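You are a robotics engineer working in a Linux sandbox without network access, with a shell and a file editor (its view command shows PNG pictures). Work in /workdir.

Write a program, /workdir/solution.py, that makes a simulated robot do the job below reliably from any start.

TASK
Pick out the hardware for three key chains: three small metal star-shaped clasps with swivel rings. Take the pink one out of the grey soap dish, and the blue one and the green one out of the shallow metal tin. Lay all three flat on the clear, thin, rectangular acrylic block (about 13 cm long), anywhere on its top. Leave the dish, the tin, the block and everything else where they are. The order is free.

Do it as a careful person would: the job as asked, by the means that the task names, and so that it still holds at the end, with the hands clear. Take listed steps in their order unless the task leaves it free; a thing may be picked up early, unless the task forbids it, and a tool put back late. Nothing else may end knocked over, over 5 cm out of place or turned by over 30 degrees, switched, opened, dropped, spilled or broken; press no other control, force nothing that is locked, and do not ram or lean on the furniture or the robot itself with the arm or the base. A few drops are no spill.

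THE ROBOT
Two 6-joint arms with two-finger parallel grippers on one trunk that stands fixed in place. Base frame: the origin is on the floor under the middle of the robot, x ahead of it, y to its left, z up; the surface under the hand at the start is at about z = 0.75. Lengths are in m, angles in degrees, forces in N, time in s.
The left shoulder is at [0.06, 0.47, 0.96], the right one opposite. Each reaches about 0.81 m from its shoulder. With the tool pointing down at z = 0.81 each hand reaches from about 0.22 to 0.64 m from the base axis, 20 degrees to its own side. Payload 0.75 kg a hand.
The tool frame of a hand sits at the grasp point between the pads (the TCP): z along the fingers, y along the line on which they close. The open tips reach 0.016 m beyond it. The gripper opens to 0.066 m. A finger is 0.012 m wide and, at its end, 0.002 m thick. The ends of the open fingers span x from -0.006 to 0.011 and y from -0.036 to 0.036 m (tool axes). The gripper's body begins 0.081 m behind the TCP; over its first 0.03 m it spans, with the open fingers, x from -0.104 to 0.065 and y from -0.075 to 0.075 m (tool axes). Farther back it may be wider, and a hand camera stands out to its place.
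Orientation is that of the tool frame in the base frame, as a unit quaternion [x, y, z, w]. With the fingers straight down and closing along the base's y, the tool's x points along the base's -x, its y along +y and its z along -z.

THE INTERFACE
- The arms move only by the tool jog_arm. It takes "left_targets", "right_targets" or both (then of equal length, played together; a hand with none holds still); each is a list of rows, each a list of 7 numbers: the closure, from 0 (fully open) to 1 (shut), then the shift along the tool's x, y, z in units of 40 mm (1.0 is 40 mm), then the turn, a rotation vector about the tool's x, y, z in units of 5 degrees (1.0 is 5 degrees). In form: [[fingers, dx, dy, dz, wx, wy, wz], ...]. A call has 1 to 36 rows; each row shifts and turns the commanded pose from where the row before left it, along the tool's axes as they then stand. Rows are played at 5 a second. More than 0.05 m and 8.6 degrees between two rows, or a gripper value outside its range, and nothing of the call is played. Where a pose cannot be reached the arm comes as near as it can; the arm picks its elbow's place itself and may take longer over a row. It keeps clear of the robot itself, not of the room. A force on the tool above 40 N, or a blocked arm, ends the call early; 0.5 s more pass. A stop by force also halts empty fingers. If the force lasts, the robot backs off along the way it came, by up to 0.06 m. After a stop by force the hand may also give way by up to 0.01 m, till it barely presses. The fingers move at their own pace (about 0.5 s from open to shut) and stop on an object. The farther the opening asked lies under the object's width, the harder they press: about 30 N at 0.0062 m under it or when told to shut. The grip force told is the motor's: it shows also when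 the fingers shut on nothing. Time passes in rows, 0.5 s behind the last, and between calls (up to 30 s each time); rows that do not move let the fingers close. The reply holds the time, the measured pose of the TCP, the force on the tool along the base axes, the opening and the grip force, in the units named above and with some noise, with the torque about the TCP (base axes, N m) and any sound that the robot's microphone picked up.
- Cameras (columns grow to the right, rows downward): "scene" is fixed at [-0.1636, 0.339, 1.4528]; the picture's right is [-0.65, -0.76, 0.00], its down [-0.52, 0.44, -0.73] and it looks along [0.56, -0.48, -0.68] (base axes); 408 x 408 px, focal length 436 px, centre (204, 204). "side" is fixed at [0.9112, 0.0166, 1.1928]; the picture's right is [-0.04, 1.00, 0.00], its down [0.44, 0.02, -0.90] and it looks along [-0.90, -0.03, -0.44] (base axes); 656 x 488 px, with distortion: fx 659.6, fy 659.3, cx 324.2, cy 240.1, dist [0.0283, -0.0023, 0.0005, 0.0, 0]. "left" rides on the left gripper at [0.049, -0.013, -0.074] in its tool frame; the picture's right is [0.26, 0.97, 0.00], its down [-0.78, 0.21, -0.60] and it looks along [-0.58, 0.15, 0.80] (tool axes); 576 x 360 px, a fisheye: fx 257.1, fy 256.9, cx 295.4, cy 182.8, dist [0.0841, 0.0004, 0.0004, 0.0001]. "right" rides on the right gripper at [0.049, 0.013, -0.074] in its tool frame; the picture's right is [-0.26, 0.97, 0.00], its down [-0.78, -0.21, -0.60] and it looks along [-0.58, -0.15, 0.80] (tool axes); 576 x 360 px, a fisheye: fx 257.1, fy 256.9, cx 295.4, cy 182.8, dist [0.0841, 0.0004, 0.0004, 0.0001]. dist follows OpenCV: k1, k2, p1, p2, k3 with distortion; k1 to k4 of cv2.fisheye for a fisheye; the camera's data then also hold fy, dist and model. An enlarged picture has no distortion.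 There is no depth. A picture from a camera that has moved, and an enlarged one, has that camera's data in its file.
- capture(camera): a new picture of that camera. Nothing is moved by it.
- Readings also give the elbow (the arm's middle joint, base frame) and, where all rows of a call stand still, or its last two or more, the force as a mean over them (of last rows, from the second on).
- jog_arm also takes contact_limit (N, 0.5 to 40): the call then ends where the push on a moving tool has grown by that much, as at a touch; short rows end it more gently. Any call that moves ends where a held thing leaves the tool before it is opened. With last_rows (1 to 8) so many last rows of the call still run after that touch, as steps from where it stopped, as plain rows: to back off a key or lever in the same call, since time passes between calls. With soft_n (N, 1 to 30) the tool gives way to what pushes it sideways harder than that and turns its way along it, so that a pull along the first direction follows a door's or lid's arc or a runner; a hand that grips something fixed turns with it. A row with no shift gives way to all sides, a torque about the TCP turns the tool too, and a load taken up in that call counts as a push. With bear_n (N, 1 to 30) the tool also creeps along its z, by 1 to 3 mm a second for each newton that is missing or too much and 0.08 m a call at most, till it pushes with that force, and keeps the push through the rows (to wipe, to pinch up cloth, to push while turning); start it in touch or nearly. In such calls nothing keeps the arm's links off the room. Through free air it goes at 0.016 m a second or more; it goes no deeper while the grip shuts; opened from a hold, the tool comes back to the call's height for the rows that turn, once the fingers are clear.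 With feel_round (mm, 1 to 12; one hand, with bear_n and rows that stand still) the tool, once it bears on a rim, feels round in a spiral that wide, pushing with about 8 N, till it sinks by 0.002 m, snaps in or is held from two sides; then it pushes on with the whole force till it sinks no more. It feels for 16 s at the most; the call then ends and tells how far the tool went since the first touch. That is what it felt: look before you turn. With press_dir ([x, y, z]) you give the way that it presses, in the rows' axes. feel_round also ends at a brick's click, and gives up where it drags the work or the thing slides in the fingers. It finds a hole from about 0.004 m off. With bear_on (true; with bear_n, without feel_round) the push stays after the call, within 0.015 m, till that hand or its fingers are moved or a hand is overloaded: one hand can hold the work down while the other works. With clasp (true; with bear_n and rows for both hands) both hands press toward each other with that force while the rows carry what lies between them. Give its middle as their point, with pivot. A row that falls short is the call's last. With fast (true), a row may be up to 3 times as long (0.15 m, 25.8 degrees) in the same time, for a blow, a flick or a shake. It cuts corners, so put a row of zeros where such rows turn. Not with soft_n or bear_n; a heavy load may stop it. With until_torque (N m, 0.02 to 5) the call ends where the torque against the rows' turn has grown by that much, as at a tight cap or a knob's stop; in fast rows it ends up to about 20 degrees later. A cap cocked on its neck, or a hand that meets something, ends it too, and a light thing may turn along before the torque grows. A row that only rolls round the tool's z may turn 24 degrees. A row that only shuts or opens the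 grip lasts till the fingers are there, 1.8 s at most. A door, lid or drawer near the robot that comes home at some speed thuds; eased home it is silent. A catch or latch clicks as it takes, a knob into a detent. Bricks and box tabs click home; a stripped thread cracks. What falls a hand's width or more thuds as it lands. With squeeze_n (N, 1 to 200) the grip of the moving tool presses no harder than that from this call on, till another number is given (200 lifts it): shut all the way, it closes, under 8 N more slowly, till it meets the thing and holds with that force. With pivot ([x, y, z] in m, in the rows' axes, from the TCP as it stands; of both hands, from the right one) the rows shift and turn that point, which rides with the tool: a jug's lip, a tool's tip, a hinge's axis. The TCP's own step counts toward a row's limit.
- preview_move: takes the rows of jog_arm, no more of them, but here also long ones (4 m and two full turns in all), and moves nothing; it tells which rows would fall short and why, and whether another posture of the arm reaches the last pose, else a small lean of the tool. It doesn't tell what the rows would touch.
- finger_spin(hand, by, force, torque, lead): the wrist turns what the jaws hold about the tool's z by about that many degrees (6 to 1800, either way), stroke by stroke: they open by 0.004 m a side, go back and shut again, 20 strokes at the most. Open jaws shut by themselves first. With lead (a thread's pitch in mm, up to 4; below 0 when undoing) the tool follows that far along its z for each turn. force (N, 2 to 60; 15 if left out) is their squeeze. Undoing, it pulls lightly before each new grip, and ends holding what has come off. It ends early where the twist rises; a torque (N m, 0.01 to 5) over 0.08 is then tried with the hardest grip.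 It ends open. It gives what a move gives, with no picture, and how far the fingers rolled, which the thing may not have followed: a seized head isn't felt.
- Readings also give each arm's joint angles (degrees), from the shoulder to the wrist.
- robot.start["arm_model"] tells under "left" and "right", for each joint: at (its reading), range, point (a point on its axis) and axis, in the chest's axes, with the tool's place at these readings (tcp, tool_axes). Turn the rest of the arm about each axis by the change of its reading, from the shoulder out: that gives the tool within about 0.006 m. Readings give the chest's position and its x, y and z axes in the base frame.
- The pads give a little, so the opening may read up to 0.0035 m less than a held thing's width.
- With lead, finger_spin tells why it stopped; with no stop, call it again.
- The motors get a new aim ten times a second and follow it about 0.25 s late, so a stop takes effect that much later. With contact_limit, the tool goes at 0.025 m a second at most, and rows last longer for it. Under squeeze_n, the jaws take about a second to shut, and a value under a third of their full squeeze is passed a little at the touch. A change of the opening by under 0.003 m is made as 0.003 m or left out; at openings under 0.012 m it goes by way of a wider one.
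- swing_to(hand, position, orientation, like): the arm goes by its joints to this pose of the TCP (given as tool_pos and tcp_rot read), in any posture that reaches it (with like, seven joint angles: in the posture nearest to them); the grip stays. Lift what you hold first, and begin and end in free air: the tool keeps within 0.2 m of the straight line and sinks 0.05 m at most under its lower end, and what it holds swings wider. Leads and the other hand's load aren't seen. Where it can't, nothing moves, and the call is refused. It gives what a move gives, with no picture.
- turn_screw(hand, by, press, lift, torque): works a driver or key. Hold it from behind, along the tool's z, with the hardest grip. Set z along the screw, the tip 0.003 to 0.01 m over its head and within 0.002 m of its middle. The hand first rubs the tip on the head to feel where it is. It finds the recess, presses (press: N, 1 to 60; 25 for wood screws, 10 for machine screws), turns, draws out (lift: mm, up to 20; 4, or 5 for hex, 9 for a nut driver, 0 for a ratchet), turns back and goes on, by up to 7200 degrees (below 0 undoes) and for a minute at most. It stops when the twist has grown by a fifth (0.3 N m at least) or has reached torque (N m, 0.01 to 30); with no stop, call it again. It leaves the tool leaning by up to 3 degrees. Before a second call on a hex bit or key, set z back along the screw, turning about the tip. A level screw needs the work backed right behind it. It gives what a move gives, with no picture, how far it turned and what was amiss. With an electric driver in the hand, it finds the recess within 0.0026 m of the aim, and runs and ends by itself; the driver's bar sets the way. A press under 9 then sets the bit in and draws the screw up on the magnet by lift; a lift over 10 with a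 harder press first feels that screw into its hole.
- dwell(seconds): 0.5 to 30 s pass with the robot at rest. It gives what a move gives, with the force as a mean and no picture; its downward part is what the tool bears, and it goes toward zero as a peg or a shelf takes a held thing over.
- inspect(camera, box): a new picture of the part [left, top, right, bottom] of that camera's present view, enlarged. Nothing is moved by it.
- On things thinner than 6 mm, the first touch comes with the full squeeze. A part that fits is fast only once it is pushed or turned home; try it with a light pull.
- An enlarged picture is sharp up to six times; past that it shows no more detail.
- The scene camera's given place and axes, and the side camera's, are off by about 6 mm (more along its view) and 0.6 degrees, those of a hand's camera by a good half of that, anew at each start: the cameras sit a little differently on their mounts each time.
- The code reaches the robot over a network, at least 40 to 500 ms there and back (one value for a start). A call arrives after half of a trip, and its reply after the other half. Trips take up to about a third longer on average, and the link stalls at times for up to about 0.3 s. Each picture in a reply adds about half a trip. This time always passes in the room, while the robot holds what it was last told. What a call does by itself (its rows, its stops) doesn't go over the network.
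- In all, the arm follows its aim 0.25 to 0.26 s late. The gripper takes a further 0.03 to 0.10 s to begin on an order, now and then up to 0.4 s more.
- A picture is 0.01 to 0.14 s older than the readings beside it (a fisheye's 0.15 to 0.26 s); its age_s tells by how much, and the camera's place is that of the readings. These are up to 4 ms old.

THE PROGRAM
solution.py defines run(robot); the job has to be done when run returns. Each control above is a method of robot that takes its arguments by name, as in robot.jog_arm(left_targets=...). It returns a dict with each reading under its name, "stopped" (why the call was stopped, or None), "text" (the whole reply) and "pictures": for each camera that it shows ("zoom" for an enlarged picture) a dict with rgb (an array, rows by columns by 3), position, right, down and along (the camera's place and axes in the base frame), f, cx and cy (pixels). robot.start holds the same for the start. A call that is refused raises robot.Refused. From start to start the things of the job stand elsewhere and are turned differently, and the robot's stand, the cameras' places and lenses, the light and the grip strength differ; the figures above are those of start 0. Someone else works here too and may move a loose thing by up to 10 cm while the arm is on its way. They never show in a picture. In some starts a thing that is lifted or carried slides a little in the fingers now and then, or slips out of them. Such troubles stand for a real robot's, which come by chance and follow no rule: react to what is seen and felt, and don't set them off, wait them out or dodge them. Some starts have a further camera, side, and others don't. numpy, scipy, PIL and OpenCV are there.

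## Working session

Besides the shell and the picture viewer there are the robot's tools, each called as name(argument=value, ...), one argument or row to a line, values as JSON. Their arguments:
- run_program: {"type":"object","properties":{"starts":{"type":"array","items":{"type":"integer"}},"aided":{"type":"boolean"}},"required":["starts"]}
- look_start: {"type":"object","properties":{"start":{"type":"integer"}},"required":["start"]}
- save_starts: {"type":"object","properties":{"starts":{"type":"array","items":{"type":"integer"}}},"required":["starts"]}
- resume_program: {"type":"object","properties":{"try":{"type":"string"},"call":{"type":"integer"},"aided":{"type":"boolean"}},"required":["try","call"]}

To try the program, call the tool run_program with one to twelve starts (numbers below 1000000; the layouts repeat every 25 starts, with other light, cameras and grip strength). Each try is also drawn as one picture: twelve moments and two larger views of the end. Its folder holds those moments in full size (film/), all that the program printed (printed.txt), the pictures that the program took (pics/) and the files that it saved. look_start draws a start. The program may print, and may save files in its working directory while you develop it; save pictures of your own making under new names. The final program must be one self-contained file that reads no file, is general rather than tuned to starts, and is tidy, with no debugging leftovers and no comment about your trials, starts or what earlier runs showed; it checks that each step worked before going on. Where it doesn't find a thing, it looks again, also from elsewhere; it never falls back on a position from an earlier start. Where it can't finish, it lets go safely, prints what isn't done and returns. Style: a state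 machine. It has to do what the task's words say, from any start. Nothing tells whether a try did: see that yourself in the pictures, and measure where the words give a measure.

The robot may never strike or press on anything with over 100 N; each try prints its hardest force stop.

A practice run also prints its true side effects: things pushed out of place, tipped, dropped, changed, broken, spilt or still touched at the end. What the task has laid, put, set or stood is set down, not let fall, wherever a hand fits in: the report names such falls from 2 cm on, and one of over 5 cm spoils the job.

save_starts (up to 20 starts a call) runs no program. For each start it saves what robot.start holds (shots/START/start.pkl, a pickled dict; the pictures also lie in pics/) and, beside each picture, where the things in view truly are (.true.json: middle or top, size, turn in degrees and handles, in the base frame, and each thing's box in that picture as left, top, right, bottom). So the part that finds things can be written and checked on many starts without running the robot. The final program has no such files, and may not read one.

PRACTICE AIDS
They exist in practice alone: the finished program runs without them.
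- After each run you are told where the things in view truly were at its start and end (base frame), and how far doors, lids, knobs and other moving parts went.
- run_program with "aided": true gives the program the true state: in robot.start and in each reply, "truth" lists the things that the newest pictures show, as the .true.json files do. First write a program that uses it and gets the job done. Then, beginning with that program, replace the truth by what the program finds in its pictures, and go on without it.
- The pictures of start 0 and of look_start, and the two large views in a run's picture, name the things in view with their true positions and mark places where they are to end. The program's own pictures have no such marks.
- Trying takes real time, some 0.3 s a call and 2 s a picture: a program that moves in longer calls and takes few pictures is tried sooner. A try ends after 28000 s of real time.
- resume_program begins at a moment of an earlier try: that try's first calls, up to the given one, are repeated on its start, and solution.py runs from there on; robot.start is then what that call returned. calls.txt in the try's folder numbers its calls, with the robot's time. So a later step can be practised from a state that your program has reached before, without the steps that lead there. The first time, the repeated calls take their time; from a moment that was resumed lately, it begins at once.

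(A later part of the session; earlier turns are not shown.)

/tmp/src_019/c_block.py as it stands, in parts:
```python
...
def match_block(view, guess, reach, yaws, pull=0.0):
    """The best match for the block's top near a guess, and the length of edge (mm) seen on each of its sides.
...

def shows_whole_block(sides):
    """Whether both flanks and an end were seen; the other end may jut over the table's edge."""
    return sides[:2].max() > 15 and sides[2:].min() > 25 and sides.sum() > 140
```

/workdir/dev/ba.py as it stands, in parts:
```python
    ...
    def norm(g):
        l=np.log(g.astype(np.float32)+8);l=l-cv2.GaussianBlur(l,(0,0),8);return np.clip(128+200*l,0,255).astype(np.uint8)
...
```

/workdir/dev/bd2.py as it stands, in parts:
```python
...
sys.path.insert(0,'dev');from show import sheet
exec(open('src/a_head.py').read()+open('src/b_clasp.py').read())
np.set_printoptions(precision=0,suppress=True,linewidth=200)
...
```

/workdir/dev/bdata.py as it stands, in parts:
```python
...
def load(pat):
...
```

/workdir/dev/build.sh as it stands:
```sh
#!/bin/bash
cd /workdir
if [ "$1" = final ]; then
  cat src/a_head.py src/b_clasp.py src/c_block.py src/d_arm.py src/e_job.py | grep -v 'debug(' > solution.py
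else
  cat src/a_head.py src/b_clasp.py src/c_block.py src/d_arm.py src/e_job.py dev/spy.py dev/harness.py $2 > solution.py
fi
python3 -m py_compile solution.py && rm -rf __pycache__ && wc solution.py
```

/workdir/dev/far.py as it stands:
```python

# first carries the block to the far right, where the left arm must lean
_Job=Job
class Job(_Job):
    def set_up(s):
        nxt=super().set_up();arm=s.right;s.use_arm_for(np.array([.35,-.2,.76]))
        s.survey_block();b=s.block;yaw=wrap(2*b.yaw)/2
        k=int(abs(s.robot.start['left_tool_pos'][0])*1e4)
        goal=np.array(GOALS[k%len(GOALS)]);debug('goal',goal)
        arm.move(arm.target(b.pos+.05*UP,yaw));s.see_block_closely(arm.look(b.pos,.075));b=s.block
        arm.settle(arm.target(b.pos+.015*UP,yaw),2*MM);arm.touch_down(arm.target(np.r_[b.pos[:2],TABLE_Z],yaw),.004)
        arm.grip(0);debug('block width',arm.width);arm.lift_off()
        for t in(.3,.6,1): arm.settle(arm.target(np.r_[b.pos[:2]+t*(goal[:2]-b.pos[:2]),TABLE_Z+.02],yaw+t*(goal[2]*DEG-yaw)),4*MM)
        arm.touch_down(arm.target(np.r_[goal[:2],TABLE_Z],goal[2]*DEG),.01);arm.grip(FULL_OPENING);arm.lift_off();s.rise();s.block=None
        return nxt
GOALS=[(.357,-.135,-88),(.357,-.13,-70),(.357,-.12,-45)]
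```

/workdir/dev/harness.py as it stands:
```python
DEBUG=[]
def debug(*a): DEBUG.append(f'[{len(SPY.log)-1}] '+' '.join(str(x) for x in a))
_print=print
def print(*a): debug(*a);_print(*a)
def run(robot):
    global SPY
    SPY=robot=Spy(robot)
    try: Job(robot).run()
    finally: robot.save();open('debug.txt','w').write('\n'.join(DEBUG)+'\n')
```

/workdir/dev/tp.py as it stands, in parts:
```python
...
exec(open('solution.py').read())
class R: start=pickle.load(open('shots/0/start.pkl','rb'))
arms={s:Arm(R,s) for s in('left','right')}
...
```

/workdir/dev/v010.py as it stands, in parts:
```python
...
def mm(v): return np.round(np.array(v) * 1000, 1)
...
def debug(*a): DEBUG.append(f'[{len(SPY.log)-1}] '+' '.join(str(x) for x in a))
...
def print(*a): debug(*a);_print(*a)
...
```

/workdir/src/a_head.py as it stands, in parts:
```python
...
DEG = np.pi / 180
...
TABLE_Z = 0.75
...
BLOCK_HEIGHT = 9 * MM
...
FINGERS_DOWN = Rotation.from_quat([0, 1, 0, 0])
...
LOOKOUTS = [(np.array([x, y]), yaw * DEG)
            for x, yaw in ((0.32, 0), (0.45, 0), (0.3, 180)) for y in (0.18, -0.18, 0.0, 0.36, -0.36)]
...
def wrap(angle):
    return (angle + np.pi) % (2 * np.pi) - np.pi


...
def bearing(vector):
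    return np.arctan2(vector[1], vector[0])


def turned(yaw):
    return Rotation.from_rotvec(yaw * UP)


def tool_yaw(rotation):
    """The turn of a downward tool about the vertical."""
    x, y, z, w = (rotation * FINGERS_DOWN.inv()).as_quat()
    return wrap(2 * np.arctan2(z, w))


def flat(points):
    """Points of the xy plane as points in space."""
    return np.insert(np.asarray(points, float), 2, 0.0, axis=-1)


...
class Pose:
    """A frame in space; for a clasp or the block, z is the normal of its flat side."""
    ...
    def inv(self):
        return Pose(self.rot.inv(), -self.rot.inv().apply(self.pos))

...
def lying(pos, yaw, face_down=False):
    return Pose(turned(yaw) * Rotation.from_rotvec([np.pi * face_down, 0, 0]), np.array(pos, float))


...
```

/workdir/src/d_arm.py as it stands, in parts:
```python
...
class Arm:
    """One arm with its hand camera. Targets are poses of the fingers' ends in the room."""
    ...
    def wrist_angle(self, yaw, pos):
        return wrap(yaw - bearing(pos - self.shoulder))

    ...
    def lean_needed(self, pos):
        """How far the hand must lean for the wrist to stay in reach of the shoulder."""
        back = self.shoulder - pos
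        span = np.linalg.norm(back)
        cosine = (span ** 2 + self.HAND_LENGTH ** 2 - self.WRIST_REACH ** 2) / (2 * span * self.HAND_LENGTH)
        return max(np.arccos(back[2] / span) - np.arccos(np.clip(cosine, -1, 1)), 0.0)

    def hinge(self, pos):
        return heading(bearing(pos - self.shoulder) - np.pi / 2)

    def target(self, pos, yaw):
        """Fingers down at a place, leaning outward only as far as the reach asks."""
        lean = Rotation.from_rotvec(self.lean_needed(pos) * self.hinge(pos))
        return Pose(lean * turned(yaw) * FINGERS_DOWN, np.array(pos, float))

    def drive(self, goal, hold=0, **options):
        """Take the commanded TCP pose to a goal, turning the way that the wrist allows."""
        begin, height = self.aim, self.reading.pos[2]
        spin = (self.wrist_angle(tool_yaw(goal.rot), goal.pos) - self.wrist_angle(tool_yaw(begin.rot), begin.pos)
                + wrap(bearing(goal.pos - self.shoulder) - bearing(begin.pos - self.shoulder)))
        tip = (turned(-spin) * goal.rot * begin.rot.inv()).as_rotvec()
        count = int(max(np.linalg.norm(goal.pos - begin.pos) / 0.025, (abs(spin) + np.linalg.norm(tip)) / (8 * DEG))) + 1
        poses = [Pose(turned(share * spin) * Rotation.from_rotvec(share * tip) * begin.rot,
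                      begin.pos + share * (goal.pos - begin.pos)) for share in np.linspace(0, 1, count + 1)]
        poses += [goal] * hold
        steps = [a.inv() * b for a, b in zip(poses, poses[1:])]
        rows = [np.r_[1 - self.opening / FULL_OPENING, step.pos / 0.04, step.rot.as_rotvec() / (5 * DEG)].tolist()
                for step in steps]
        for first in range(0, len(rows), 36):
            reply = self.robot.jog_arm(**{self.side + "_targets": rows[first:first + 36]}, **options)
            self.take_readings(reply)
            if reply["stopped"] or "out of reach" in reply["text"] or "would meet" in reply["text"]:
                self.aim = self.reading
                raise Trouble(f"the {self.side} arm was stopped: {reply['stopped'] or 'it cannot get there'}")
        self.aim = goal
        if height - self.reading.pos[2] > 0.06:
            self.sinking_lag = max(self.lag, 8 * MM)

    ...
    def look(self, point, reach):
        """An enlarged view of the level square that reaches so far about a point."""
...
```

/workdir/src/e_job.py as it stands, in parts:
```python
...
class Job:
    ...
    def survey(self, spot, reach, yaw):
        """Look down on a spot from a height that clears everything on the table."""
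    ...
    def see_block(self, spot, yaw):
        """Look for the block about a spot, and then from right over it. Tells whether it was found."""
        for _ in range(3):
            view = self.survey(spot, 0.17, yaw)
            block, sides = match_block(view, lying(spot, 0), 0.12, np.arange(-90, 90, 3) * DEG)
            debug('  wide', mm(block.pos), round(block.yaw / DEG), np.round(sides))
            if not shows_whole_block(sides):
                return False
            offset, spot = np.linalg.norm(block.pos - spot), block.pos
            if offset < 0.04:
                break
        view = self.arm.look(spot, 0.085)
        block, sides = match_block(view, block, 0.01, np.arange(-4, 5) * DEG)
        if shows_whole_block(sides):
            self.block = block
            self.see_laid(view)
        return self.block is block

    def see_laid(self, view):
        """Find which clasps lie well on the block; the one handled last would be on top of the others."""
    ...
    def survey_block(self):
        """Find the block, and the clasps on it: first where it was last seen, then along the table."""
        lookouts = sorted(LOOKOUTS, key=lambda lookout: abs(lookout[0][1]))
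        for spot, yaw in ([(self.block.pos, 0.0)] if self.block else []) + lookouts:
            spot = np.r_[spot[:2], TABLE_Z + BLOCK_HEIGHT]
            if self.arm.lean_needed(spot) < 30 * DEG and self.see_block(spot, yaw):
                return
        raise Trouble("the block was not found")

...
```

View /workdir/dev/a.png

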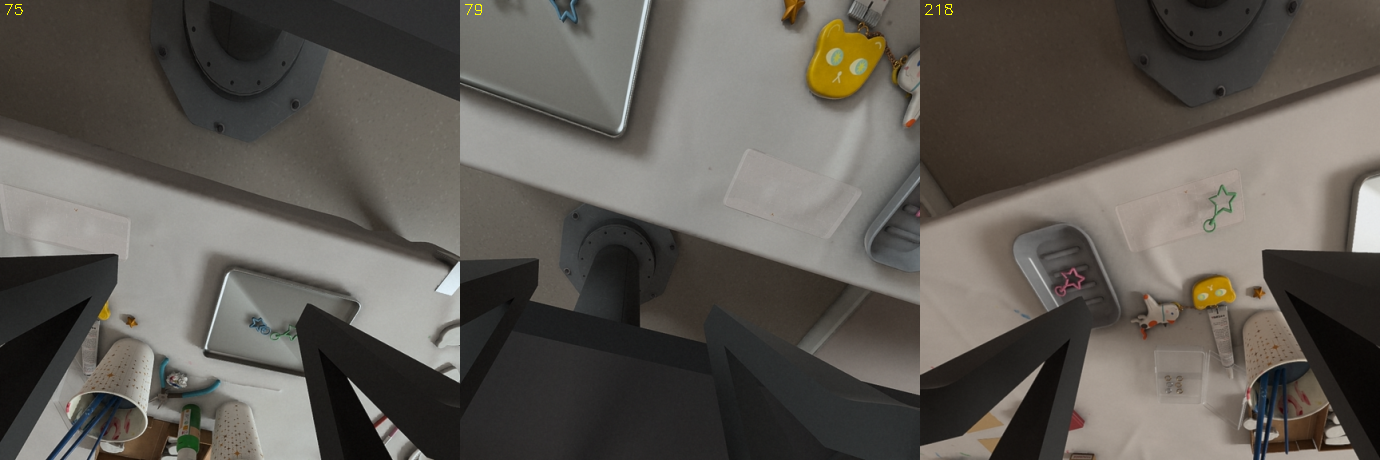

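```bash
cd /workdir; python3 - <<'E'
def rep(a,b):
    global s
    assert s.count(a)==1,a
    s=s.replace(a,b)
s=open('src/a_head.py').read()
rep('''def flat(points):''','''def tool_lean(rotation):
    """The rotation vector that tips a tool from straight down to where it points."""
    return (rotation * (turned(tool_yaw(rotation)) * FINGERS_DOWN).inv()).as_rotvec()


def tool_rotation(yaw, lean):
    return Rotation.from_rotvec(lean) * turned(yaw) * FINGERS_DOWN


def flat(points):''')
open('src/a_head.py','w').write(s)
s=open('src/d_arm.py').read()
rep('''        lean = Rotation.from_rotvec(self.lean_needed(pos) * self.hinge(pos))
        return Pose(lean * turned(yaw) * FINGERS_DOWN, np.array(pos, float))
''','''        return Pose(tool_rotation(yaw, self.lean_needed(pos) * self.hinge(pos)), np.array(pos, float))
''')
a=s.index("        spin = (self.wrist_angle(tool_yaw(goal.rot)");b=s.index("        poses += [goal] * hold")
s=s[:a]+'''        yaw, lean = tool_yaw(begin.rot), tool_lean(begin.rot)
        shift, tip = goal.pos - begin.pos, tool_lean(goal.rot) - lean
        spin = (self.wrist_angle(tool_yaw(goal.rot), goal.pos) - self.wrist_angle(yaw, begin.pos)
                + wrap(bearing(goal.pos - self.shoulder) - bearing(begin.pos - self.shoulder)))
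        count = int(max(np.linalg.norm(shift) / 0.025, (abs(spin) + np.linalg.norm(tip)) / (8 * DEG))) + 1
        poses = [Pose(tool_rotation(yaw + share * spin, lean + share * tip), begin.pos + share * shift)
                 for share in np.linspace(0, 1, count + 1)]
'''+s[b:]
open('src/d_arm.py','w').write(s)
s=open('src/e_job.py').read()
rep('''            if not shows_whole_block(sides):
                return False
            offset, spot''','''            if sides[2:].min() < 25:
                return False
            offset, spot''')
rep("self.arm.lean_needed(spot) < 30 * DEG","self.arm.lean_needed(spot) < 42 * DEG")
open('src/e_job.py','w').write(s)
exec(open('src/a_head.py').read()+open('src/d_arm.py').read())
import pickle
class R: start=pickle.load(open('shots/0/start.pkl','rb'))
a=Arm(R,'left')
print([(tuple(s),round(y/DEG),round(a.lean_needed(np.r_[s,.759])/DEG)) for s,y in LOOKOUTS])
r=Rotation.random(random_state=1);r=Rotation.from_rotvec([.3,.2,0])*turned(2.5)*FINGERS_DOWN
print((tool_rotation(tool_yaw(r),tool_lean(r))*r.inv()).magnitude(),tool_lean(r))
E
sed -n '/def see_block(self/,/def see_laid/p' src/e_job.py
```

```text
[((np.float64(0.32), np.float64(0.18)), 0, 0), ((np.float64(0.32), np.float64(-0.18)), 0, 35), ((np.float64(0.32), np.float64(0.0)), 0, 0), ((np.float64(0.32), np.float64(0.36)), 0, 0), ((np.float64(0.32), np.float64(-0.36)), 0, 77), ((np.float64(0.45), np.float64(0.18)), 0, 0), ((np.float64(0.45), np.float64(-0.18)), 0, 60), ((np.float64(0.45), np.float64(0.0)), 0, 9), ((np.float64(0.45), np.float64(0.36)), 0, 0), ((np.float64(0.45), np.float64(-0.36)), 0, 78), ((np.float64(0.3), np.float64(0.18)), 180, 0), ((np.float64(0.3), np.float64(-0.18)), 180, 32), ((np.float64(0.3), np.float64(0.0)), 180, 0), ((np.float64(0.3), np.float64(0.36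)), 180, 0), ((np.float64(0.3), np.float64(-0.36)), 180, 77)]
5.763878168445254e-17 [0.3 0.2 0. ]
    def see_block(self, spot, yaw):
        """Look for the block about a spot, and then from right over it. Tells whether it was found."""
        for _ in range(3):
            view = self.survey(spot, 0.17, yaw)
            block, sides = match_block(view, lying(spot, 0), 0.12, np.arange(-90, 90, 3) * DEG)
            debug('  wide', mm(block.pos), round(block.yaw / DEG), np.round(sides))
            if sides[2:].min() < 25:
                return False
            offset, spot = np.linalg.norm(block.pos - spot), block.pos
            if offset < 0.04:
                break
        view = self.arm.look(spot, 0.085)
        block, sides = match_block(view, block, 0.01, np.arange(-4, 5) * DEG)
        if shows_whole_block(sides):
            self.block = block
            self.see_laid(view)
        return self.block is block

    def see_laid(self, view):
```

```bash
cd /workdir; python3 - <<'E'
def rep(a,b):
    global s
    assert s.count(a)==1,a
    s=s.replace(a,b)
s=open('src/e_job.py').read()
a=s.index("    def see_block(self, spot, yaw):");b=s.index("    def see_laid")
s=s[:a]+'''    def see_block(self, spot, yaw):
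        """Look for the block about a spot, and then from right over it. Tells whether it was found."""
        for _ in range(3):
            if self.arm.lean_needed(spot) > 42 * DEG:
                return False
            view = self.survey(spot, 0.17, yaw)
            block, sides = match_block(view, lying(spot, 0), 0.12, np.arange(-90, 90, 3) * DEG)
            debug('  wide', mm(block.pos), round(block.yaw / DEG), np.round(sides))
            offset, spot = np.linalg.norm(block.pos - spot), block.pos
            if offset < 0.04 or not shows_flanks(sides):
                break
        if not shows_whole_block(sides):
            return False
        view = self.arm.look(spot, 0.085)
        block, sides = match_block(view, block, 0.01, np.arange(-4, 5) * DEG)
        if not shows_whole_block(sides):
            return False
        self.block = block
        self.see_laid(view)
        return True

'''+s[b:]
rep('''            spot = np.r_[spot[:2], TABLE_Z + BLOCK_HEIGHT]
            if self.arm.lean_needed(spot) < 42 * DEG and self.see_block(spot, yaw):
''','''            if self.see_block(np.r_[spot[:2], TABLE_Z + BLOCK_HEIGHT], yaw):
''')
open('src/e_job.py','w').write(s)
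s=open('src/c_block.py').read()
rep('''def shows_whole_block(sides):''','''def shows_flanks(sides):
    return sides[2:].min() > 25


def shows_whole_block(sides):''')
rep("return sides[:2].max() > 15 and sides[2:].min() > 25 and sides.sum() > 140\n","return shows_flanks(sides) and sides[:2].max() > 15 and sides.sum() > 140\n\n")
open('src/c_block.py','w').write(s)
s=open('dev/far.py').read()
rep("GOALS=[(.357,-.135,-88),(.357,-.13,-70),(.357,-.12,-45)]","GOALS=[(.362,-.145,-88),(.362,-.14,-80),(.365,-.11,25)]")
open('dev/far.py','w').write(s)
E
dev/build.sh dev dev/far.py
```

```text
 1156  6410 55005 solution.py
```

run_program(
  starts=[83,108],
  aided=true,
)

```text
start 83: the program ran to its end; ended at 377 s after 275 calls; force stops 0; side effects: acrylic block was pushed out of place; picture: runs/022_start83/film.png
truly, at the start (base frame, m): star key clasp middle [0.388, -0.269, 0.761], turned -95.0 degrees; acrylic block top [0.359, -0.029, 0.759], turned -5.0 degrees; star key clasp middle [0.421, 0.096, 0.756], turned -90.0 degrees; star key clasp middle [0.42, 0.146, 0.756], turned -90.0 degrees; pink clasp gate middle [0.38, -0.276, 0.762], turned to -0.0 degrees (shut 0.0, open 28.0); soap dish middle [0.39, -0.27, 0.762], turned 0.0 degrees; clay cat charm middle [0.46, -0.19, 0.757], turned -90.0 degrees; pink swivel ring middle [0.398, -0.292, 0.761], turned to 2.8 degrees (shut 0.0, open 360.0); yellow swivel ring middle [0.455, -0.167, 0.752], turned to -0.0 degrees (shut -100.0, open 100.0); thick paintbrush middle [0.531, -0.083, 0.845], turned 124.0 degrees; bear key charm middle [0.446, -0.117, 0.754], turned -90.0 degrees; medium paintbrush middle [0.537, -0.068, 0.832], turned 127.0 degrees; blue clasp gate middle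 [0.415, 0.101, 0.756], turned to -0.0 degrees (shut 0.0, open 28.0); green clasp gate middle [0.413, 0.137, 0.756], turned to -0.0 degrees (shut 0.0, open 28.0); blue swivel ring middle [0.427, 0.108, 0.756], turned to -0.0 degrees (shut 0.0, open 360.0); thin paintbrush middle [0.535, -0.057, 0.826], turned 154.0 degrees
truly, at the end (base frame, m): star key clasp middle [0.355, -0.174, 0.761], turned -66.0 degrees; acrylic block top [0.362, -0.138, 0.759], turned -89.0 degrees; star key clasp middle [0.358, -0.142, 0.761], turned -137.0 degrees; star key clasp middle [0.36, -0.094, 0.761], turned -110.0 degrees; unpainted bear middle [0.371, 0.36, 0.754], turned -75.0 degrees; unpainted bear middle [0.351, 0.43, 0.754], turned -110.0 degrees; soap dish middle [0.39, -0.267, 0.762], turned 0.0 degrees; unpainted heart middle [0.434, 0.4, 0.754], turned -80.0 degrees; unpainted heart middle [0.449, 0.465, 0.754], turned -125.0 degrees; acrylic clay roller middle [0.41, 0.543, 0.762], turned -87.0 degrees; pink clasp gate middle [0.351, -0.185, 0.761], turned to -0.0 degrees (shut 0.0, open 28.0); pink swivel ring middle [0.375, -0.19, 0.761], turned to 2.8 degrees (shut 0.0, open 360.0); clay cat charm middle [0.46, -0.19, 0.757], turned -90.0 degrees; blue swivel ring middle [0.372, -0.138, 0.761], turned to 0.5 degrees (shut 0.0, open 360.0); blue clasp gate middle [0.358, -0.134, 0.761], turned to -0.0 degrees (shut 0.0, open 28.0); charm clasp middle [0.457, -0.187, 0.752], turned to 0.0 degrees (shut 0.0, open 360.0)
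truly, parts that move: pink clasp gate turns from 0 (shut) to 28 (open) degrees: -0 at the start, -0 to -0 on the way, -0 at the end; pink swivel ring turns from 0 (shut) to 360 (open) degrees: 2.8 at the start, 2.8 to 2.8 on the way, 2.8 at the end; yellow swivel ring turns from -100 (shut) to 100 (open) degrees: -0 at the start, -0 to -0 on the way, -0 at the end; blue clasp gate turns from 0 (shut) to 28 (open) degrees: -0 at the start, -0 to 3 on the way, -0 at the end; green clasp gate turns from 0 (shut) to 28 (open) degrees: -0 at the start, -0 to -0 on the way, -0 at the end; blue swivel ring turns from 0 (shut) to 360 (open) degrees: -0 at the start, -0 to 0.5 on the way, 0.5 at the end; green swivel ring turns from 0 (shut) to 360 (open) degrees: 0 at the start, 0 to 0 on the way, -0 at the end; chain link turns from -100 (shut) to 100 (open) degrees: -0 at the start, -0.1 to -0 on the way, -0 at the end
All three clasps lie on the block.

start 108: the program ran to its end; ended at 383 s after 285 calls; force stops 0; side effects: acrylic block was pushed out of place; picture: runs/022_start108/film.png
truly, at the start (base frame, m): star key clasp middle [0.388, -0.269, 0.761], turned -95.0 degrees; acrylic block top [0.359, -0.029, 0.759], turned -5.0 degrees; star key clasp middle [0.421, 0.096, 0.756], turned -90.0 degrees; star key clasp middle [0.42, 0.146, 0.756], turned -90.0 degrees; blue clasp gate middle [0.415, 0.101, 0.756], turned to -0.0 degrees (shut 0.0, open 28.0); green clasp gate middle [0.413, 0.137, 0.756], turned to -0.0 degrees (shut 0.0, open 28.0); blue swivel ring middle [0.427, 0.108, 0.756], turned to -0.0 degrees (shut 0.0, open 360.0); green swivel ring middle [0.433, 0.123, 0.756], turned to 0.0 degrees (shut 0.0,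 open 360.0); small baking tin middle [0.42, 0.12, 0.757], turned -90.0 degrees; clay cat charm middle [0.46, -0.19, 0.757], turned -90.0 degrees; pink swivel ring middle [0.398, -0.292, 0.761], turned to 2.8 degrees (shut 0.0, open 360.0); pink clasp gate middle [0.38, -0.276, 0.762], turned to -0.0 degrees (shut 0.0, open 28.0); soap dish middle [0.39, -0.27, 0.762], turned 0.0 degrees; thick paintbrush middle [0.531, -0.083, 0.845], turned 124.0 degrees; yellow swivel ring middle [0.455, -0.167, 0.752], turned to -0.0 degrees (shut -100.0, open 100.0); medium paintbrush middle [0.537, -0.068, 0.832], turned 127.0 degrees
truly, at the end (base frame, m): star key clasp middle [0.407, -0.081, 0.763], turned -137.0 degrees; acrylic block top [0.374, -0.107, 0.763], turned 25.0 degrees; star key clasp middle [0.371, -0.094, 0.763], turned 162.0 degrees; star key clasp middle [0.346, -0.113, 0.764], turned -158.0 degrees; unpainted bear middle [0.351, 0.43, 0.754], turned -110.0 degrees; unpainted bear middle [0.371, 0.36, 0.754], turned -75.0 degrees; soap dish middle [0.388, -0.268, 0.762], turned 0.0 degrees; unpainted heart middle [0.434, 0.4, 0.754], turned -80.0 degrees; unpainted heart middle [0.449, 0.465, 0.754], turned -125.0 degrees; acrylic clay roller middle [0.41, 0.543, 0.762], turned -87.0 degrees; green swivel ring middle [0.329, -0.132, 0.766], turned to -0.1 degrees (shut 0.0, open 360.0); clay cat charm middle [0.46, -0.192, 0.757], turned -89.0 degrees; charm clasp middle [0.457, -0.188, 0.752], turned to 0.0 degrees (shut 0.0, open 360.0); silicone clay shaper middle [0.56, 0.405, 0.753], turned 7.0 degrees; yellow swivel ring middle [0.455, -0.168, 0.752], turned to 18.3 degrees (shut -100.0, open 100.0); green clasp gate middle [0.335, -0.11, 0.763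], turned to -0.0 degrees (shut 0.0, open 28.0)
truly, parts that move: blue clasp gate turns from 0 (shut) to 28 (open) degrees: -0 at the start, -0 to 3 on the way, -0 at the end; green clasp gate turns from 0 (shut) to 28 (open) degrees: -0 at the start, -0 to -0 on the way, -0 at the end; blue swivel ring turns from 0 (shut) to 360 (open) degrees: -0 at the start, -0 to 0.3 on the way, 0.3 at the end; green swivel ring turns from 0 (shut) to 360 (open) degrees: 0 at the start, -0.1 to 0 on the way, -0.1 at the end; pink swivel ring turns from 0 (shut) to 360 (open) degrees: 2.8 at the start, 2.1 to 11 on the way, 9.6 at the end; pink clasp gate turns from 0 (shut) to 28 (open) degrees: -0 at the start, -0 to -0 on the way, -0 at the end; yellow swivel ring turns from -100 (shut) to 100 (open) degrees: -0 at the start, -0.5 to 18.3 on the way, 18.3 at the end; case lid turns from 0 (shut) to 136 (open) degrees: 136.2 at the start, 136.2 to 136.2 on the way, 136.2 at the end
search, blue clasp: the clasp is not where it was
All three clasps lie on the block.
```

```bash
cd /workdir; sed -i 's/^GOALS=.*/GOALS=[(.252,.065,-5),(.243,.0,15),(.243,.04,-20)]/; s/np.array(\[.35,-.2,.76\])/np.array([.3,-.2,.76])/' dev/far.py; dev/build.sh dev dev/far.py; python3 - <<'E'
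import pickle
for n in(55,80,105,130,155,57,82,107,132,157): print(n,int(abs(pickle.load(open(f'/workdir/shots/{n}/start.pkl','rb'))['left_tool_pos'][0])*1e4)%3,end='; ')
E
```

```text
 1156  6410 54999 solution.py
55 2; 80 2; 105 1; 130 0; 155 0; 57 1; 82 2; 107 2; 132 1; 157 2; 
```

```bash
cd /workdir; ls; ls dev src; cat dev/build.sh; cat dev/far.py; wc -l src/*.py
```

```text
dev
pics
runs
shots
solution.py
src
start0
dev:
a.png
aid1.py
b.png
ba.py
bd2.py
bdata.py
blk
build.sh
calls010.pkl
cam.py
carry.py
exp2.py
exp3.py
exp4.py
exp5.py
explib.py
expo.py
far.py
fing.py
fing2.py
grips.py
harness.py
lag.py
m_left.png
m_right.png
m_scene.png
mont.py
mv.py
mv2.py
obs.pkl
pairs.py
plot.py
rect.pkl
replay.py
replay2.py
replay3.py
rib.py
rim.py
scr.py
sets.pkl
shapefit.py
show.py
slip.py
slips.py
spy.py
star.py
summ.py
t1.py
t2.py
t3.py
t4.py
t5.py
t6.py
t7.py
t8.py
t9.py
tb.py
tb2.py
tb3.py
tb4.py
tg.py
tg2.py
tilt
tl.py
tp.py
trace.py
tv.py
tv2.py
tv3.py
v010.py

src:
a_head.py
b_clasp.py
c_block.py
d_arm.py
e_job.py
#!/bin/bash
cd /workdir
if [ "$1" = final ]; then
  cat src/a_head.py src/b_clasp.py src/c_block.py src/d_arm.py src/e_job.py | grep -v 'debug(' > solution.py
else
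  cat src/a_head.py src/b_clasp.py src/c_block.py src/d_arm.py src/e_job.py dev/spy.py dev/harness.py $2 > solution.py
fi
python3 -m py_compile solution.py && rm -rf __pycache__ && wc solution.py

# first carries the block to the far right, where the left arm must lean
_Job=Job
class Job(_Job):
    def set_up(s):
        nxt=super().set_up();arm=s.right;s.use_arm_for(np.array([.3,-.2,.76]))
        s.survey_block();b=s.block;yaw=wrap(2*b.yaw)/2
        k=int(abs(s.robot.start['left_tool_pos'][0])*1e4)
        goal=np.array(GOALS[k%len(GOALS)]);debug('goal',goal)
        arm.move(arm.target(b.pos+.05*UP,yaw));s.see_block_closely(arm.look(b.pos,.075));b=s.block
        arm.settle(arm.target(b.pos+.015*UP,yaw),2*MM);arm.touch_down(arm.target(np.r_[b.pos[:2],TABLE_Z],yaw),.004)
        arm.grip(0);debug('block width',arm.width);arm.lift_off()
        for t in(.3,.6,1): arm.settle(arm.target(np.r_[b.pos[:2]+t*(goal[:2]-b.pos[:2]),TABLE_Z+.02],yaw+t*(goal[2]*DEG-yaw)),4*MM)
        arm.touch_down(arm.target(np.r_[goal[:2],TABLE_Z],goal[2]*DEG),.01);arm.grip(FULL_OPENING);arm.lift_off();s.rise();s.block=None
        return nxt
GOALS=[(.252,.065,-5),(.243,.0,15),(.243,.04,-20)]
  215 src/a_head.py
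  175 src/b_clasp.py
   80 src/c_block.py
  206 src/d_arm.py
  439 src/e_job.py
 1115 total
```

```bash
cd /workdir; cat src/a_head.py src/b_clasp.py
```

```text
"""Lay the pink, blue and green star clasps flat on the clear acrylic block.

The arms are soft and their readings are off by some millimetres and degrees, so each
fine move is steered by the hand's own camera, which is calibrated on the fingertips.
Lengths are in metres and angles in radians unless a name or a comment says otherwise.
"""
from dataclasses import dataclass

import cv2
import numpy as np
from scipy.ndimage import map_coordinates
from scipy.optimize import least_squares
from scipy.spatial.transform import Rotation

MM = 0.001
DEG = np.pi / 180
UP = np.array([0.0, 0.0, 1.0])

TABLE_Z = 0.75
BLOCK_HALF = np.array([62.0, 24.5]) * MM
BLOCK_HEIGHT = 9 * MM
WIRE_RADIUS = 1.3 * MM

FULL_OPENING = 0.066
FINGER_END = np.array([3.2, 0.0, 16.0]) * MM     # midway between the fingers' ends, tool frame
FINGER_HALF_WIDTH = 4.8 * MM
FINGERS_DOWN = Rotation.from_quat([0, 1, 0, 0])

ORDER = ("blue", "green", "pink")
MAX_TRIES = 12                  # for each clasp
GOOD_LIKENESS = 0.62
TRAVEL_Z = TABLE_Z + 0.22       # the fingers' ends pass over everything at this height
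GRIP_GAP = 5.5 * MM             # beside the star before closing, on each side
RELEASE_GAP = 3.5 * MM
LEAST_HOLD = 10 * MM            # narrower than this, the fingers hold nothing or a mere wire
SQUEEZE = 12                    # N
CARRY_HEIGHT = 28 * MM          # just over the rims, so that a clasp that slips does not fall far

# Spots on the table to look at, each with a turn of the hand; those near the robot come first.
LOOKOUTS = [(np.array([x, y]), yaw * DEG)
            for x, yaw in ((0.32, 0), (0.45, 0), (0.3, 180)) for y in (0.18, -0.18, 0.0, 0.36, -0.36)]


# ---------------------------------------------------------------- geometry

def wrap(angle):
    return (angle + np.pi) % (2 * np.pi) - np.pi


def heading(angle):
    return np.array([np.cos(angle), np.sin(angle), 0.0])


def bearing(vector):
    return np.arctan2(vector[1], vector[0])


def turned(yaw):
    return Rotation.from_rotvec(yaw * UP)


def tool_yaw(rotation):
    """The turn of a downward tool about the vertical."""
    x, y, z, w = (rotation * FINGERS_DOWN.inv()).as_quat()
    return wrap(2 * np.arctan2(z, w))


def tool_lean(rotation):
    """The rotation vector that tips a tool from straight down to where it points."""
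    return (rotation * (turned(tool_yaw(rotation)) * FINGERS_DOWN).inv()).as_rotvec()


def tool_rotation(yaw, lean):
    return Rotation.from_rotvec(lean) * turned(yaw) * FINGERS_DOWN


def flat(points):
    """Points of the xy plane as points in space."""
    return np.insert(np.asarray(points, float), 2, 0.0, axis=-1)


def sample(image, pixels):
    return map_coordinates(image, [pixels[..., 1], pixels[..., 0]], order=1, mode="nearest")


def blur(image, sigma):
    return cv2.GaussianBlur(image.astype(np.float32), (0, 0), sigma)


@dataclass
class Pose:
    """A frame in space; for a clasp or the block, z is the normal of its flat side."""
    rot: Rotation
    pos: np.ndarray

    def __mul__(self, other):
        return Pose(self.rot * other.rot, self.apply(other.pos))

    def apply(self, points):
        return np.asarray(points) @ self.rot.as_matrix().T + self.pos

    def inv(self):
        return Pose(self.rot.inv(), -self.rot.inv().apply(self.pos))

    @property
    def yaw(self):
        return bearing(self.rot.apply([1, 0, 0]))

    @property
    def face_down(self):
        return self.rot.apply(UP)[2] < 0

    @property
    def leans(self):
        return abs(self.rot.apply(UP)[2]) < np.cos(15 * DEG)

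    def moved_to(self, pos):
        """The same flat thing at another place, rid of any slight tilt, which is an error of the fit."""
        return Pose(self.rot, pos) if self.leans else lying(pos, self.yaw, self.face_down)


def lying(pos, yaw, face_down=False):
    return Pose(turned(yaw) * Rotation.from_rotvec([np.pi * face_down, 0, 0]), np.array(pos, float))


def camera_pose(picture):
    axes = np.array([picture["right"], picture["down"], picture["along"]], float)
    return Pose(Rotation.from_matrix(axes.T), np.array(picture["position"], float))


class View:
    """A picture and the pose of its camera."""

    def __init__(self, picture, camera):
        self.picture, self.camera, self.rgb = picture, camera, picture["rgb"]
        self.size = np.array(self.rgb.shape[1::-1])
        self.clear = np.ones(self.rgb.shape[:2], np.float32)     # 0 where a finger is in the way

    def project(self, points):
        local = (np.asarray(points) - self.camera.pos) @ self.camera.rot.as_matrix()
        side, depth = local[..., :2], local[..., 2:]
        if self.picture.get("model") == "fisheye":
            radius = np.linalg.norm(side, axis=-1, keepdims=True) + 1e-12
            angle = np.arctan2(radius, depth)
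            side = side / radius * angle * np.polyval([*self.picture["dist"][::-1], 1], angle ** 2)
        else:
            side = side / np.maximum(depth, 1e-6)
        focal = [self.picture["f"], self.picture.get("fy", self.picture["f"])]
        return side * focal + [self.picture["cx"], self.picture["cy"]]

    def shows(self, pixels):
        return np.all((pixels >= 0) & (pixels <= self.size - 1), axis=-1)

    def hide(self, corners):
        cv2.fillConvexPoly(self.clear, cv2.convexHull(np.round(self.project(corners)).astype(np.int32)), 0)

    def pixels_per_metre(self, point):
        return self.picture["f"] / np.linalg.norm(point - self.camera.pos)

    def plan_pixels(self, plane, half, step):
        """Pixels of a square grid about a plane's origin; columns follow its x, rows its y."""
        ticks = np.arange(-round(half / step), round(half / step) + 1) * step
        return self.project(plane.apply(flat(np.stack(np.meshgrid(ticks, ticks), -1)))).astype(np.float32)


def onto_plane(view, pose, height):
    """A flat thing's pose, moved along its line of sight to a known height."""
    ray = pose.pos - view.camera.pos
    return pose.moved_to(view.camera.pos + ray * (height - view.camera.pos[2]) / ray[2])


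# ---------------------------------------------------------------- fingertips

def finger_outline(opening, side, length):
    """The corners of a finger's outline as the hand camera sees it, up to a length from its end."""
    middle = FINGER_END + [0, side * (opening / 2 - 0.2 * MM), 0]
    near, far = middle + [FINGER_HALF_WIDTH, 0, 0], middle - [FINGER_HALF_WIDTH, 0, 0]
    outer = near + [0, side * 2.5 * MM, 0]
    return np.array([far + length * np.array([-0.358, side * 0.1, -1]), far, near,
                     outer, outer + length * np.array([0.2, side * 0.425, -1])])


def finger_edges(opening):
    """Points on the fingers' outline, with its direction there and their side."""
    points, directions, sides = [], [], []
    for side in (-1, 1):
        corners = finger_outline(opening, side, 12 * MM)
        for a, b in corners[[[0, 1], [1, 2], [3, 4]]]:
            for share in np.linspace(0.12, 0.88, 8):
                points.append(a + (b - a) * share)
                directions.append(b - a)
                sides.append(side)
    return np.array(points), np.array(directions), np.array(sides)


def fit_fingers(view, opening):
    """How far the fingers seem shifted in a view given in the tool frame, and how well they stand out."""
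    light = np.log(blur(view.rgb.mean(2), 0.7) + 20)
    points, directions, sides = finger_edges(opening)
    along = view.project(points + 1e-3 * directions) - view.project(points)
    outward = along[:, ::-1] * [1, -1] * (sides / np.linalg.norm(along, axis=1))[:, None]
    shifts = np.mgrid[-9:9.1:0.5, -9:9.1:0.5, -9:9.1:1.5].reshape(3, -1).T * MM

    def contrast(pixels):
        return sample(light, pixels + 3 * outward) - sample(light, pixels - 3 * outward)

    shift = shifts[np.clip(contrast(view.project(points + shifts[:, None])), -0.8, 0.8).mean(1).argmax()]
    for reach in (6, 4, 3):
        pixels, steps = view.project(points + shift), np.arange(-reach, reach, 0.25)
        profiles = sample(light, pixels[:, None] + outward[:, None] * steps[:, None])
        edges = pixels + outward * steps[np.gradient(profiles, axis=1).argmax(1), None]
        shift = least_squares(lambda s: ((view.project(points + s) - edges) * outward).sum(1),
                              shift, loss="cauchy", x_scale=MM).x
    return shift, np.percentile(contrast(view.project(points + shift)), 15)


# ---------------------------------------------------------------- clasps

class Grip:
    """A way to take a clasp: the fingers' middle, the direction of their closing and the width between them."""

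    def __init__(self, middle, degrees, width, risk=0.0):
        self.pose, self.width, self.risk = lying(flat(middle) * MM, degrees * DEG), width * MM, risk

    def slope(self, clasp):
        """How much higher one finger meets a leaning clasp than the other."""
        return self.width * abs((clasp * self.pose).rot.apply([1, 0, 0])[2])

    def on(self, clasp):
        """The grip's place in the room, level with the lower of the two points that the fingers meet."""
        pose = clasp * self.pose
        return lying(pose.pos - self.slope(clasp) / 2 * UP, pose.yaw)


class Shape:
    """The outline of a clasp, given in mm with the star's middle at the origin and the ring toward +x.

    Its grips go from a notch of the star to the tip opposite, or lengthwise.
    """
    STEP = 0.25 * MM
    HALF = 35 * MM

    def __init__(self, frame, gate, barrel, ring, grips):
        circle = [ring + 5.6 * heading(a)[:2] for a in np.linspace(0, 2 * np.pi, 25)]
        ticks = np.arange(-140, 141) * self.STEP
        grid = np.stack(np.meshgrid(ticks, ticks), -1)
        gap = np.full(grid.shape[:2], np.inf)
        for line, radius in ((frame, 1.25), (gate, 1.0), (barrel, 2.1), (circle, 0.95)):
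            line = np.array(line, float) * MM
            for a, b in zip(line, line[1:]):
                share = np.clip((grid - a) @ (b - a) / ((b - a) @ (b - a)), 0, 1)
                gap = np.minimum(gap, np.linalg.norm(grid - a - share[..., None] * (b - a), axis=-1) - radius * MM)
        self.mask = np.clip(0.5 - gap / self.STEP, 0, 1).astype(np.float32)
        near = (gap < 2 * MM)[::2, ::2]
        self.points = flat(grid[::2, ::2][near])
        self.cover = blur(self.mask, 2.4)[::2, ::2][near]
        self.wire = self.points[self.cover > 0.7]
        self.hull = flat(cv2.convexHull(grid[gap < 0].astype(np.float32))[:, 0])
        self.grips = grips

    def covers(self, points):
        """For points in the clasp's frame, 1 on its wire and 0 beside it."""
        return sample(self.mask, (points + self.HALF) / self.STEP)


def star_corner(index):
    return (6.8 if index % 2 else 13.1) * heading(36 * DEG * index)[:2]


LARGE = Shape(frame=[star_corner(i) for i in range(-1, 8)] + [star_corner(i) for i in range(6, -1, -1)] + [(20, 0)],
              gate=[star_corner(i) for i in (7, 8, 9)], barrel=[(20.5, 0), (23, 0)], ring=(25.1, 0),
              grips=[Grip((-0.8, -2.1), 36, 24.9), Grip((-0.8, 2.1), 144, 24.9, risk=0.2),
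                     Grip((1.7, 1.4), 72, 24.9, risk=0.2), Grip((10.9, 0), 0, 41.6, risk=0.4)])
SMALL = Shape(frame=[(-3.3, 7.7), (-3.9, 2.4), (-10.8, 0.4), (-3.9, -2.6), (-3.6, -10.2), (1.6, -4.8),
                     (8.8, -6.8), (5.5, -1.0), (9.2, 5.8)],
              gate=[(9.2, 6.0), (2.5, 5.9), (-2.5, 7.7)], barrel=[(9, -0.6), (12.8, 0)], ring=(15.5, 0.4),
              grips=[Grip((0, 0), 105, 19), Grip((-0.5, -2), 70, 19.5, risk=0.2), Grip((5, 0.4), 0, 34, risk=0.4)])
SHAPES = {"pink": LARGE, "blue": SMALL, "green": LARGE}


def tint(rgb, colour):
    """How much more of a colour each pixel has than the picture's bright background."""
    light = blur(rgb, 0.8) + 1
    level = light.mean(2)
    white = np.median((light / level[..., None])[level >= np.median(level)], axis=0)
    red, green, blue = np.moveaxis(light / white / 160, 2, 0)
    if colour == "pink":
        return np.minimum(red - green, 2.5 * (blue - green) + 0.1)
    if colour == "green":
        return np.minimum(green - red, 1.3 * (green - blue))
    return np.minimum(blue - red, 4 * (blue - green) + 0.05)


def set_apart(rgb, wire_pixels, other_pixels):
    """A picture that is 1 on a wire and 0 around it, by the blend of colours that parts them best here."""
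    light = blur(rgb, 0.8)
    wire, other = (light[tuple(np.round(pixels).astype(int).T[::-1])] for pixels in (wire_pixels, other_pixels))
    blend = np.linalg.solve(np.cov(wire.T) + np.cov(other.T) + 9 * np.eye(3), wire.mean(0) - other.mean(0))
    low, high = np.median(other @ blend), np.median(wire @ blend)
    return (light @ blend - low) / max(high - low, 1e-6)


def fit_clasp(view, colouring, shape, guess):
    """Refine a clasp's pose, first on its tint and then free of its reflection. Gives pose and likeness, 1 at best."""
    ray = guess.pos - view.camera.pos
    ray /= np.linalg.norm(ray)
    scale = view.pixels_per_metre(guess.pos)

    def pose(x):
        return Pose(Rotation.from_rotvec(x[3:6]) * guess.rot, guess.pos + x[:3])

    x = np.array([0, 0, 0, 0, 0, 0, 1.0, 0])
    for softness, by_tint in ((1.0 * MM, True), (0.7 * MM, False), (0.5 * MM, False)):
        pixels = view.project(pose(x).apply(shape.points))
        shown = view.shows(pixels) & (sample(view.clear, pixels) > 0.99)
        points, pixels, cover = shape.points[shown], pixels[shown], shape.cover[shown]
        if shown.mean() < 0.35:
            return guess, 0.0
        level = np.percentile(sample(colouring, pixels[cover > 0.8]), 70)
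        if by_tint:
            wire = colouring / max(level, 0.1)
        elif level > 0.04:
            wire = set_apart(view.rgb, pixels[cover > 0.8], pixels[cover < 0.1])
        else:
            return guess, 0.0
        wire = blur(np.clip((wire - 0.25) / 0.5, 0, 1), softness * scale)

        def misfit(x):
            seen = sample(wire, view.project(pose(x).apply(points)))
            return np.r_[seen - x[6] * cover - x[7], x[3:5] / (5 * DEG), x[:3] @ ray / 0.02, 15 * (x[6] - 0.9)]

        x = least_squares(misfit, x, x_scale=[MM] * 3 + [0.05] * 5, max_nfev=15, ftol=1e-3).x
    seen = sample(wire, view.project(pose(x).apply(points)))
    return pose(x), np.corrcoef(seen, cover)[0, 1] * shown.mean() ** 0.25 if seen.std() > 0.05 else 0.0


def find_clasp(view, colour, near, reach, like=None):
    """The best match for a clasp within reach of a point, and its likeness.

    It may lie any way round and either side up, unless a pose is given that it must be like.
    Where nothing flat matches well, it may be leaning on a wall.
    """
    shape, colouring, step = SHAPES[colour], tint(view.rgb, colour), 0.75 * MM
    pixels = view.plan_pixels(lying(near, 0), reach + Shape.HALF, step)
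    plan = cv2.remap(np.clip(colouring / 0.3, 0, 1), pixels, None, cv2.INTER_LINEAR)
    plan = blur(plan, 1) - blur(plan, 4)
    mask, side = blur(shape.mask, 3), 2 * round(Shape.HALF / step) + 1
    matches = []
    for face_down in [like.face_down] if like else [False, True]:
        for yaw in like.yaw + np.arange(-40, 41, 8) * DEG if like else np.arange(0, 360, 8) * DEG:
            warp = lying(near, yaw, face_down).rot.as_matrix()[:2, :2] * Shape.STEP / step
            template = cv2.warpAffine(mask, np.c_[warp, side // 2 - warp.sum(1) * (len(mask) // 2)], (side, side))
            _, score, _, spot = cv2.minMaxLoc(cv2.matchTemplate(plan, template, cv2.TM_CCORR))
            offset = flat(np.array(spot) + side // 2 - len(plan) // 2) * step
            matches.append((score, lying(near + offset, yaw, face_down)))
    guesses = []
    for _, guess in sorted(matches, key=lambda match: -match[0]):
        if len(guesses) < 4 and all(np.linalg.norm(guess.pos - other.pos) > 5 * MM
                                    or (guess.rot * other.rot.inv()).magnitude() > 20 * DEG for other in guesses):
            guesses.append(guess)

    def best_fit(guesses):
        return max((fit_clasp(view, colouring, shape, guess) for guess in guesses), key=lambda fit: fit[1])

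    pose, likeness = best_fit(guesses + ([like] if like else []))
    if 0.4 < likeness < 0.85:
        tilts = [Rotation.from_rotvec(35 * DEG * heading(way)) for way in np.arange(0, 360, 60) * DEG]
        leaning = best_fit([Pose(tilt * pose.rot, pose.pos) for tilt in tilts])
        if leaning[1] > max(likeness + 0.06, 0.75):
            return leaning
    return pose, likeness


def crowding(view, shape, pose, grip):
    """How much the places for a grip's fingers differ from the floor under the clasp, as walls and things do."""
    light = np.log(blur(view.rgb, 1) + 20)

    def colours(points):
        pixels = view.project(pose.apply(points))
        return np.stack([sample(channel, pixels) for channel in np.moveaxis(light, 2, 0)], -1)

    floor = np.median(colours(shape.points[shape.cover < 0.05]), axis=0)
    outward, across = np.mgrid[4:24, -6:7].reshape(2, -1) * MM
    worst = 0.0
    for side in (-1, 1):
        points = grip.pose.apply(flat(np.c_[side * (grip.width / 2 + outward), across]))
        free = np.linalg.norm(points[:, None] - shape.wire[::4], axis=-1).min(1) > 2.5 * MM
        weights = free * np.exp(-outward / 0.012)
        worst = max(worst, np.average(((colours(points) - floor) ** 2).sum(1), weights=weights))
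    return np.sqrt(worst)
```

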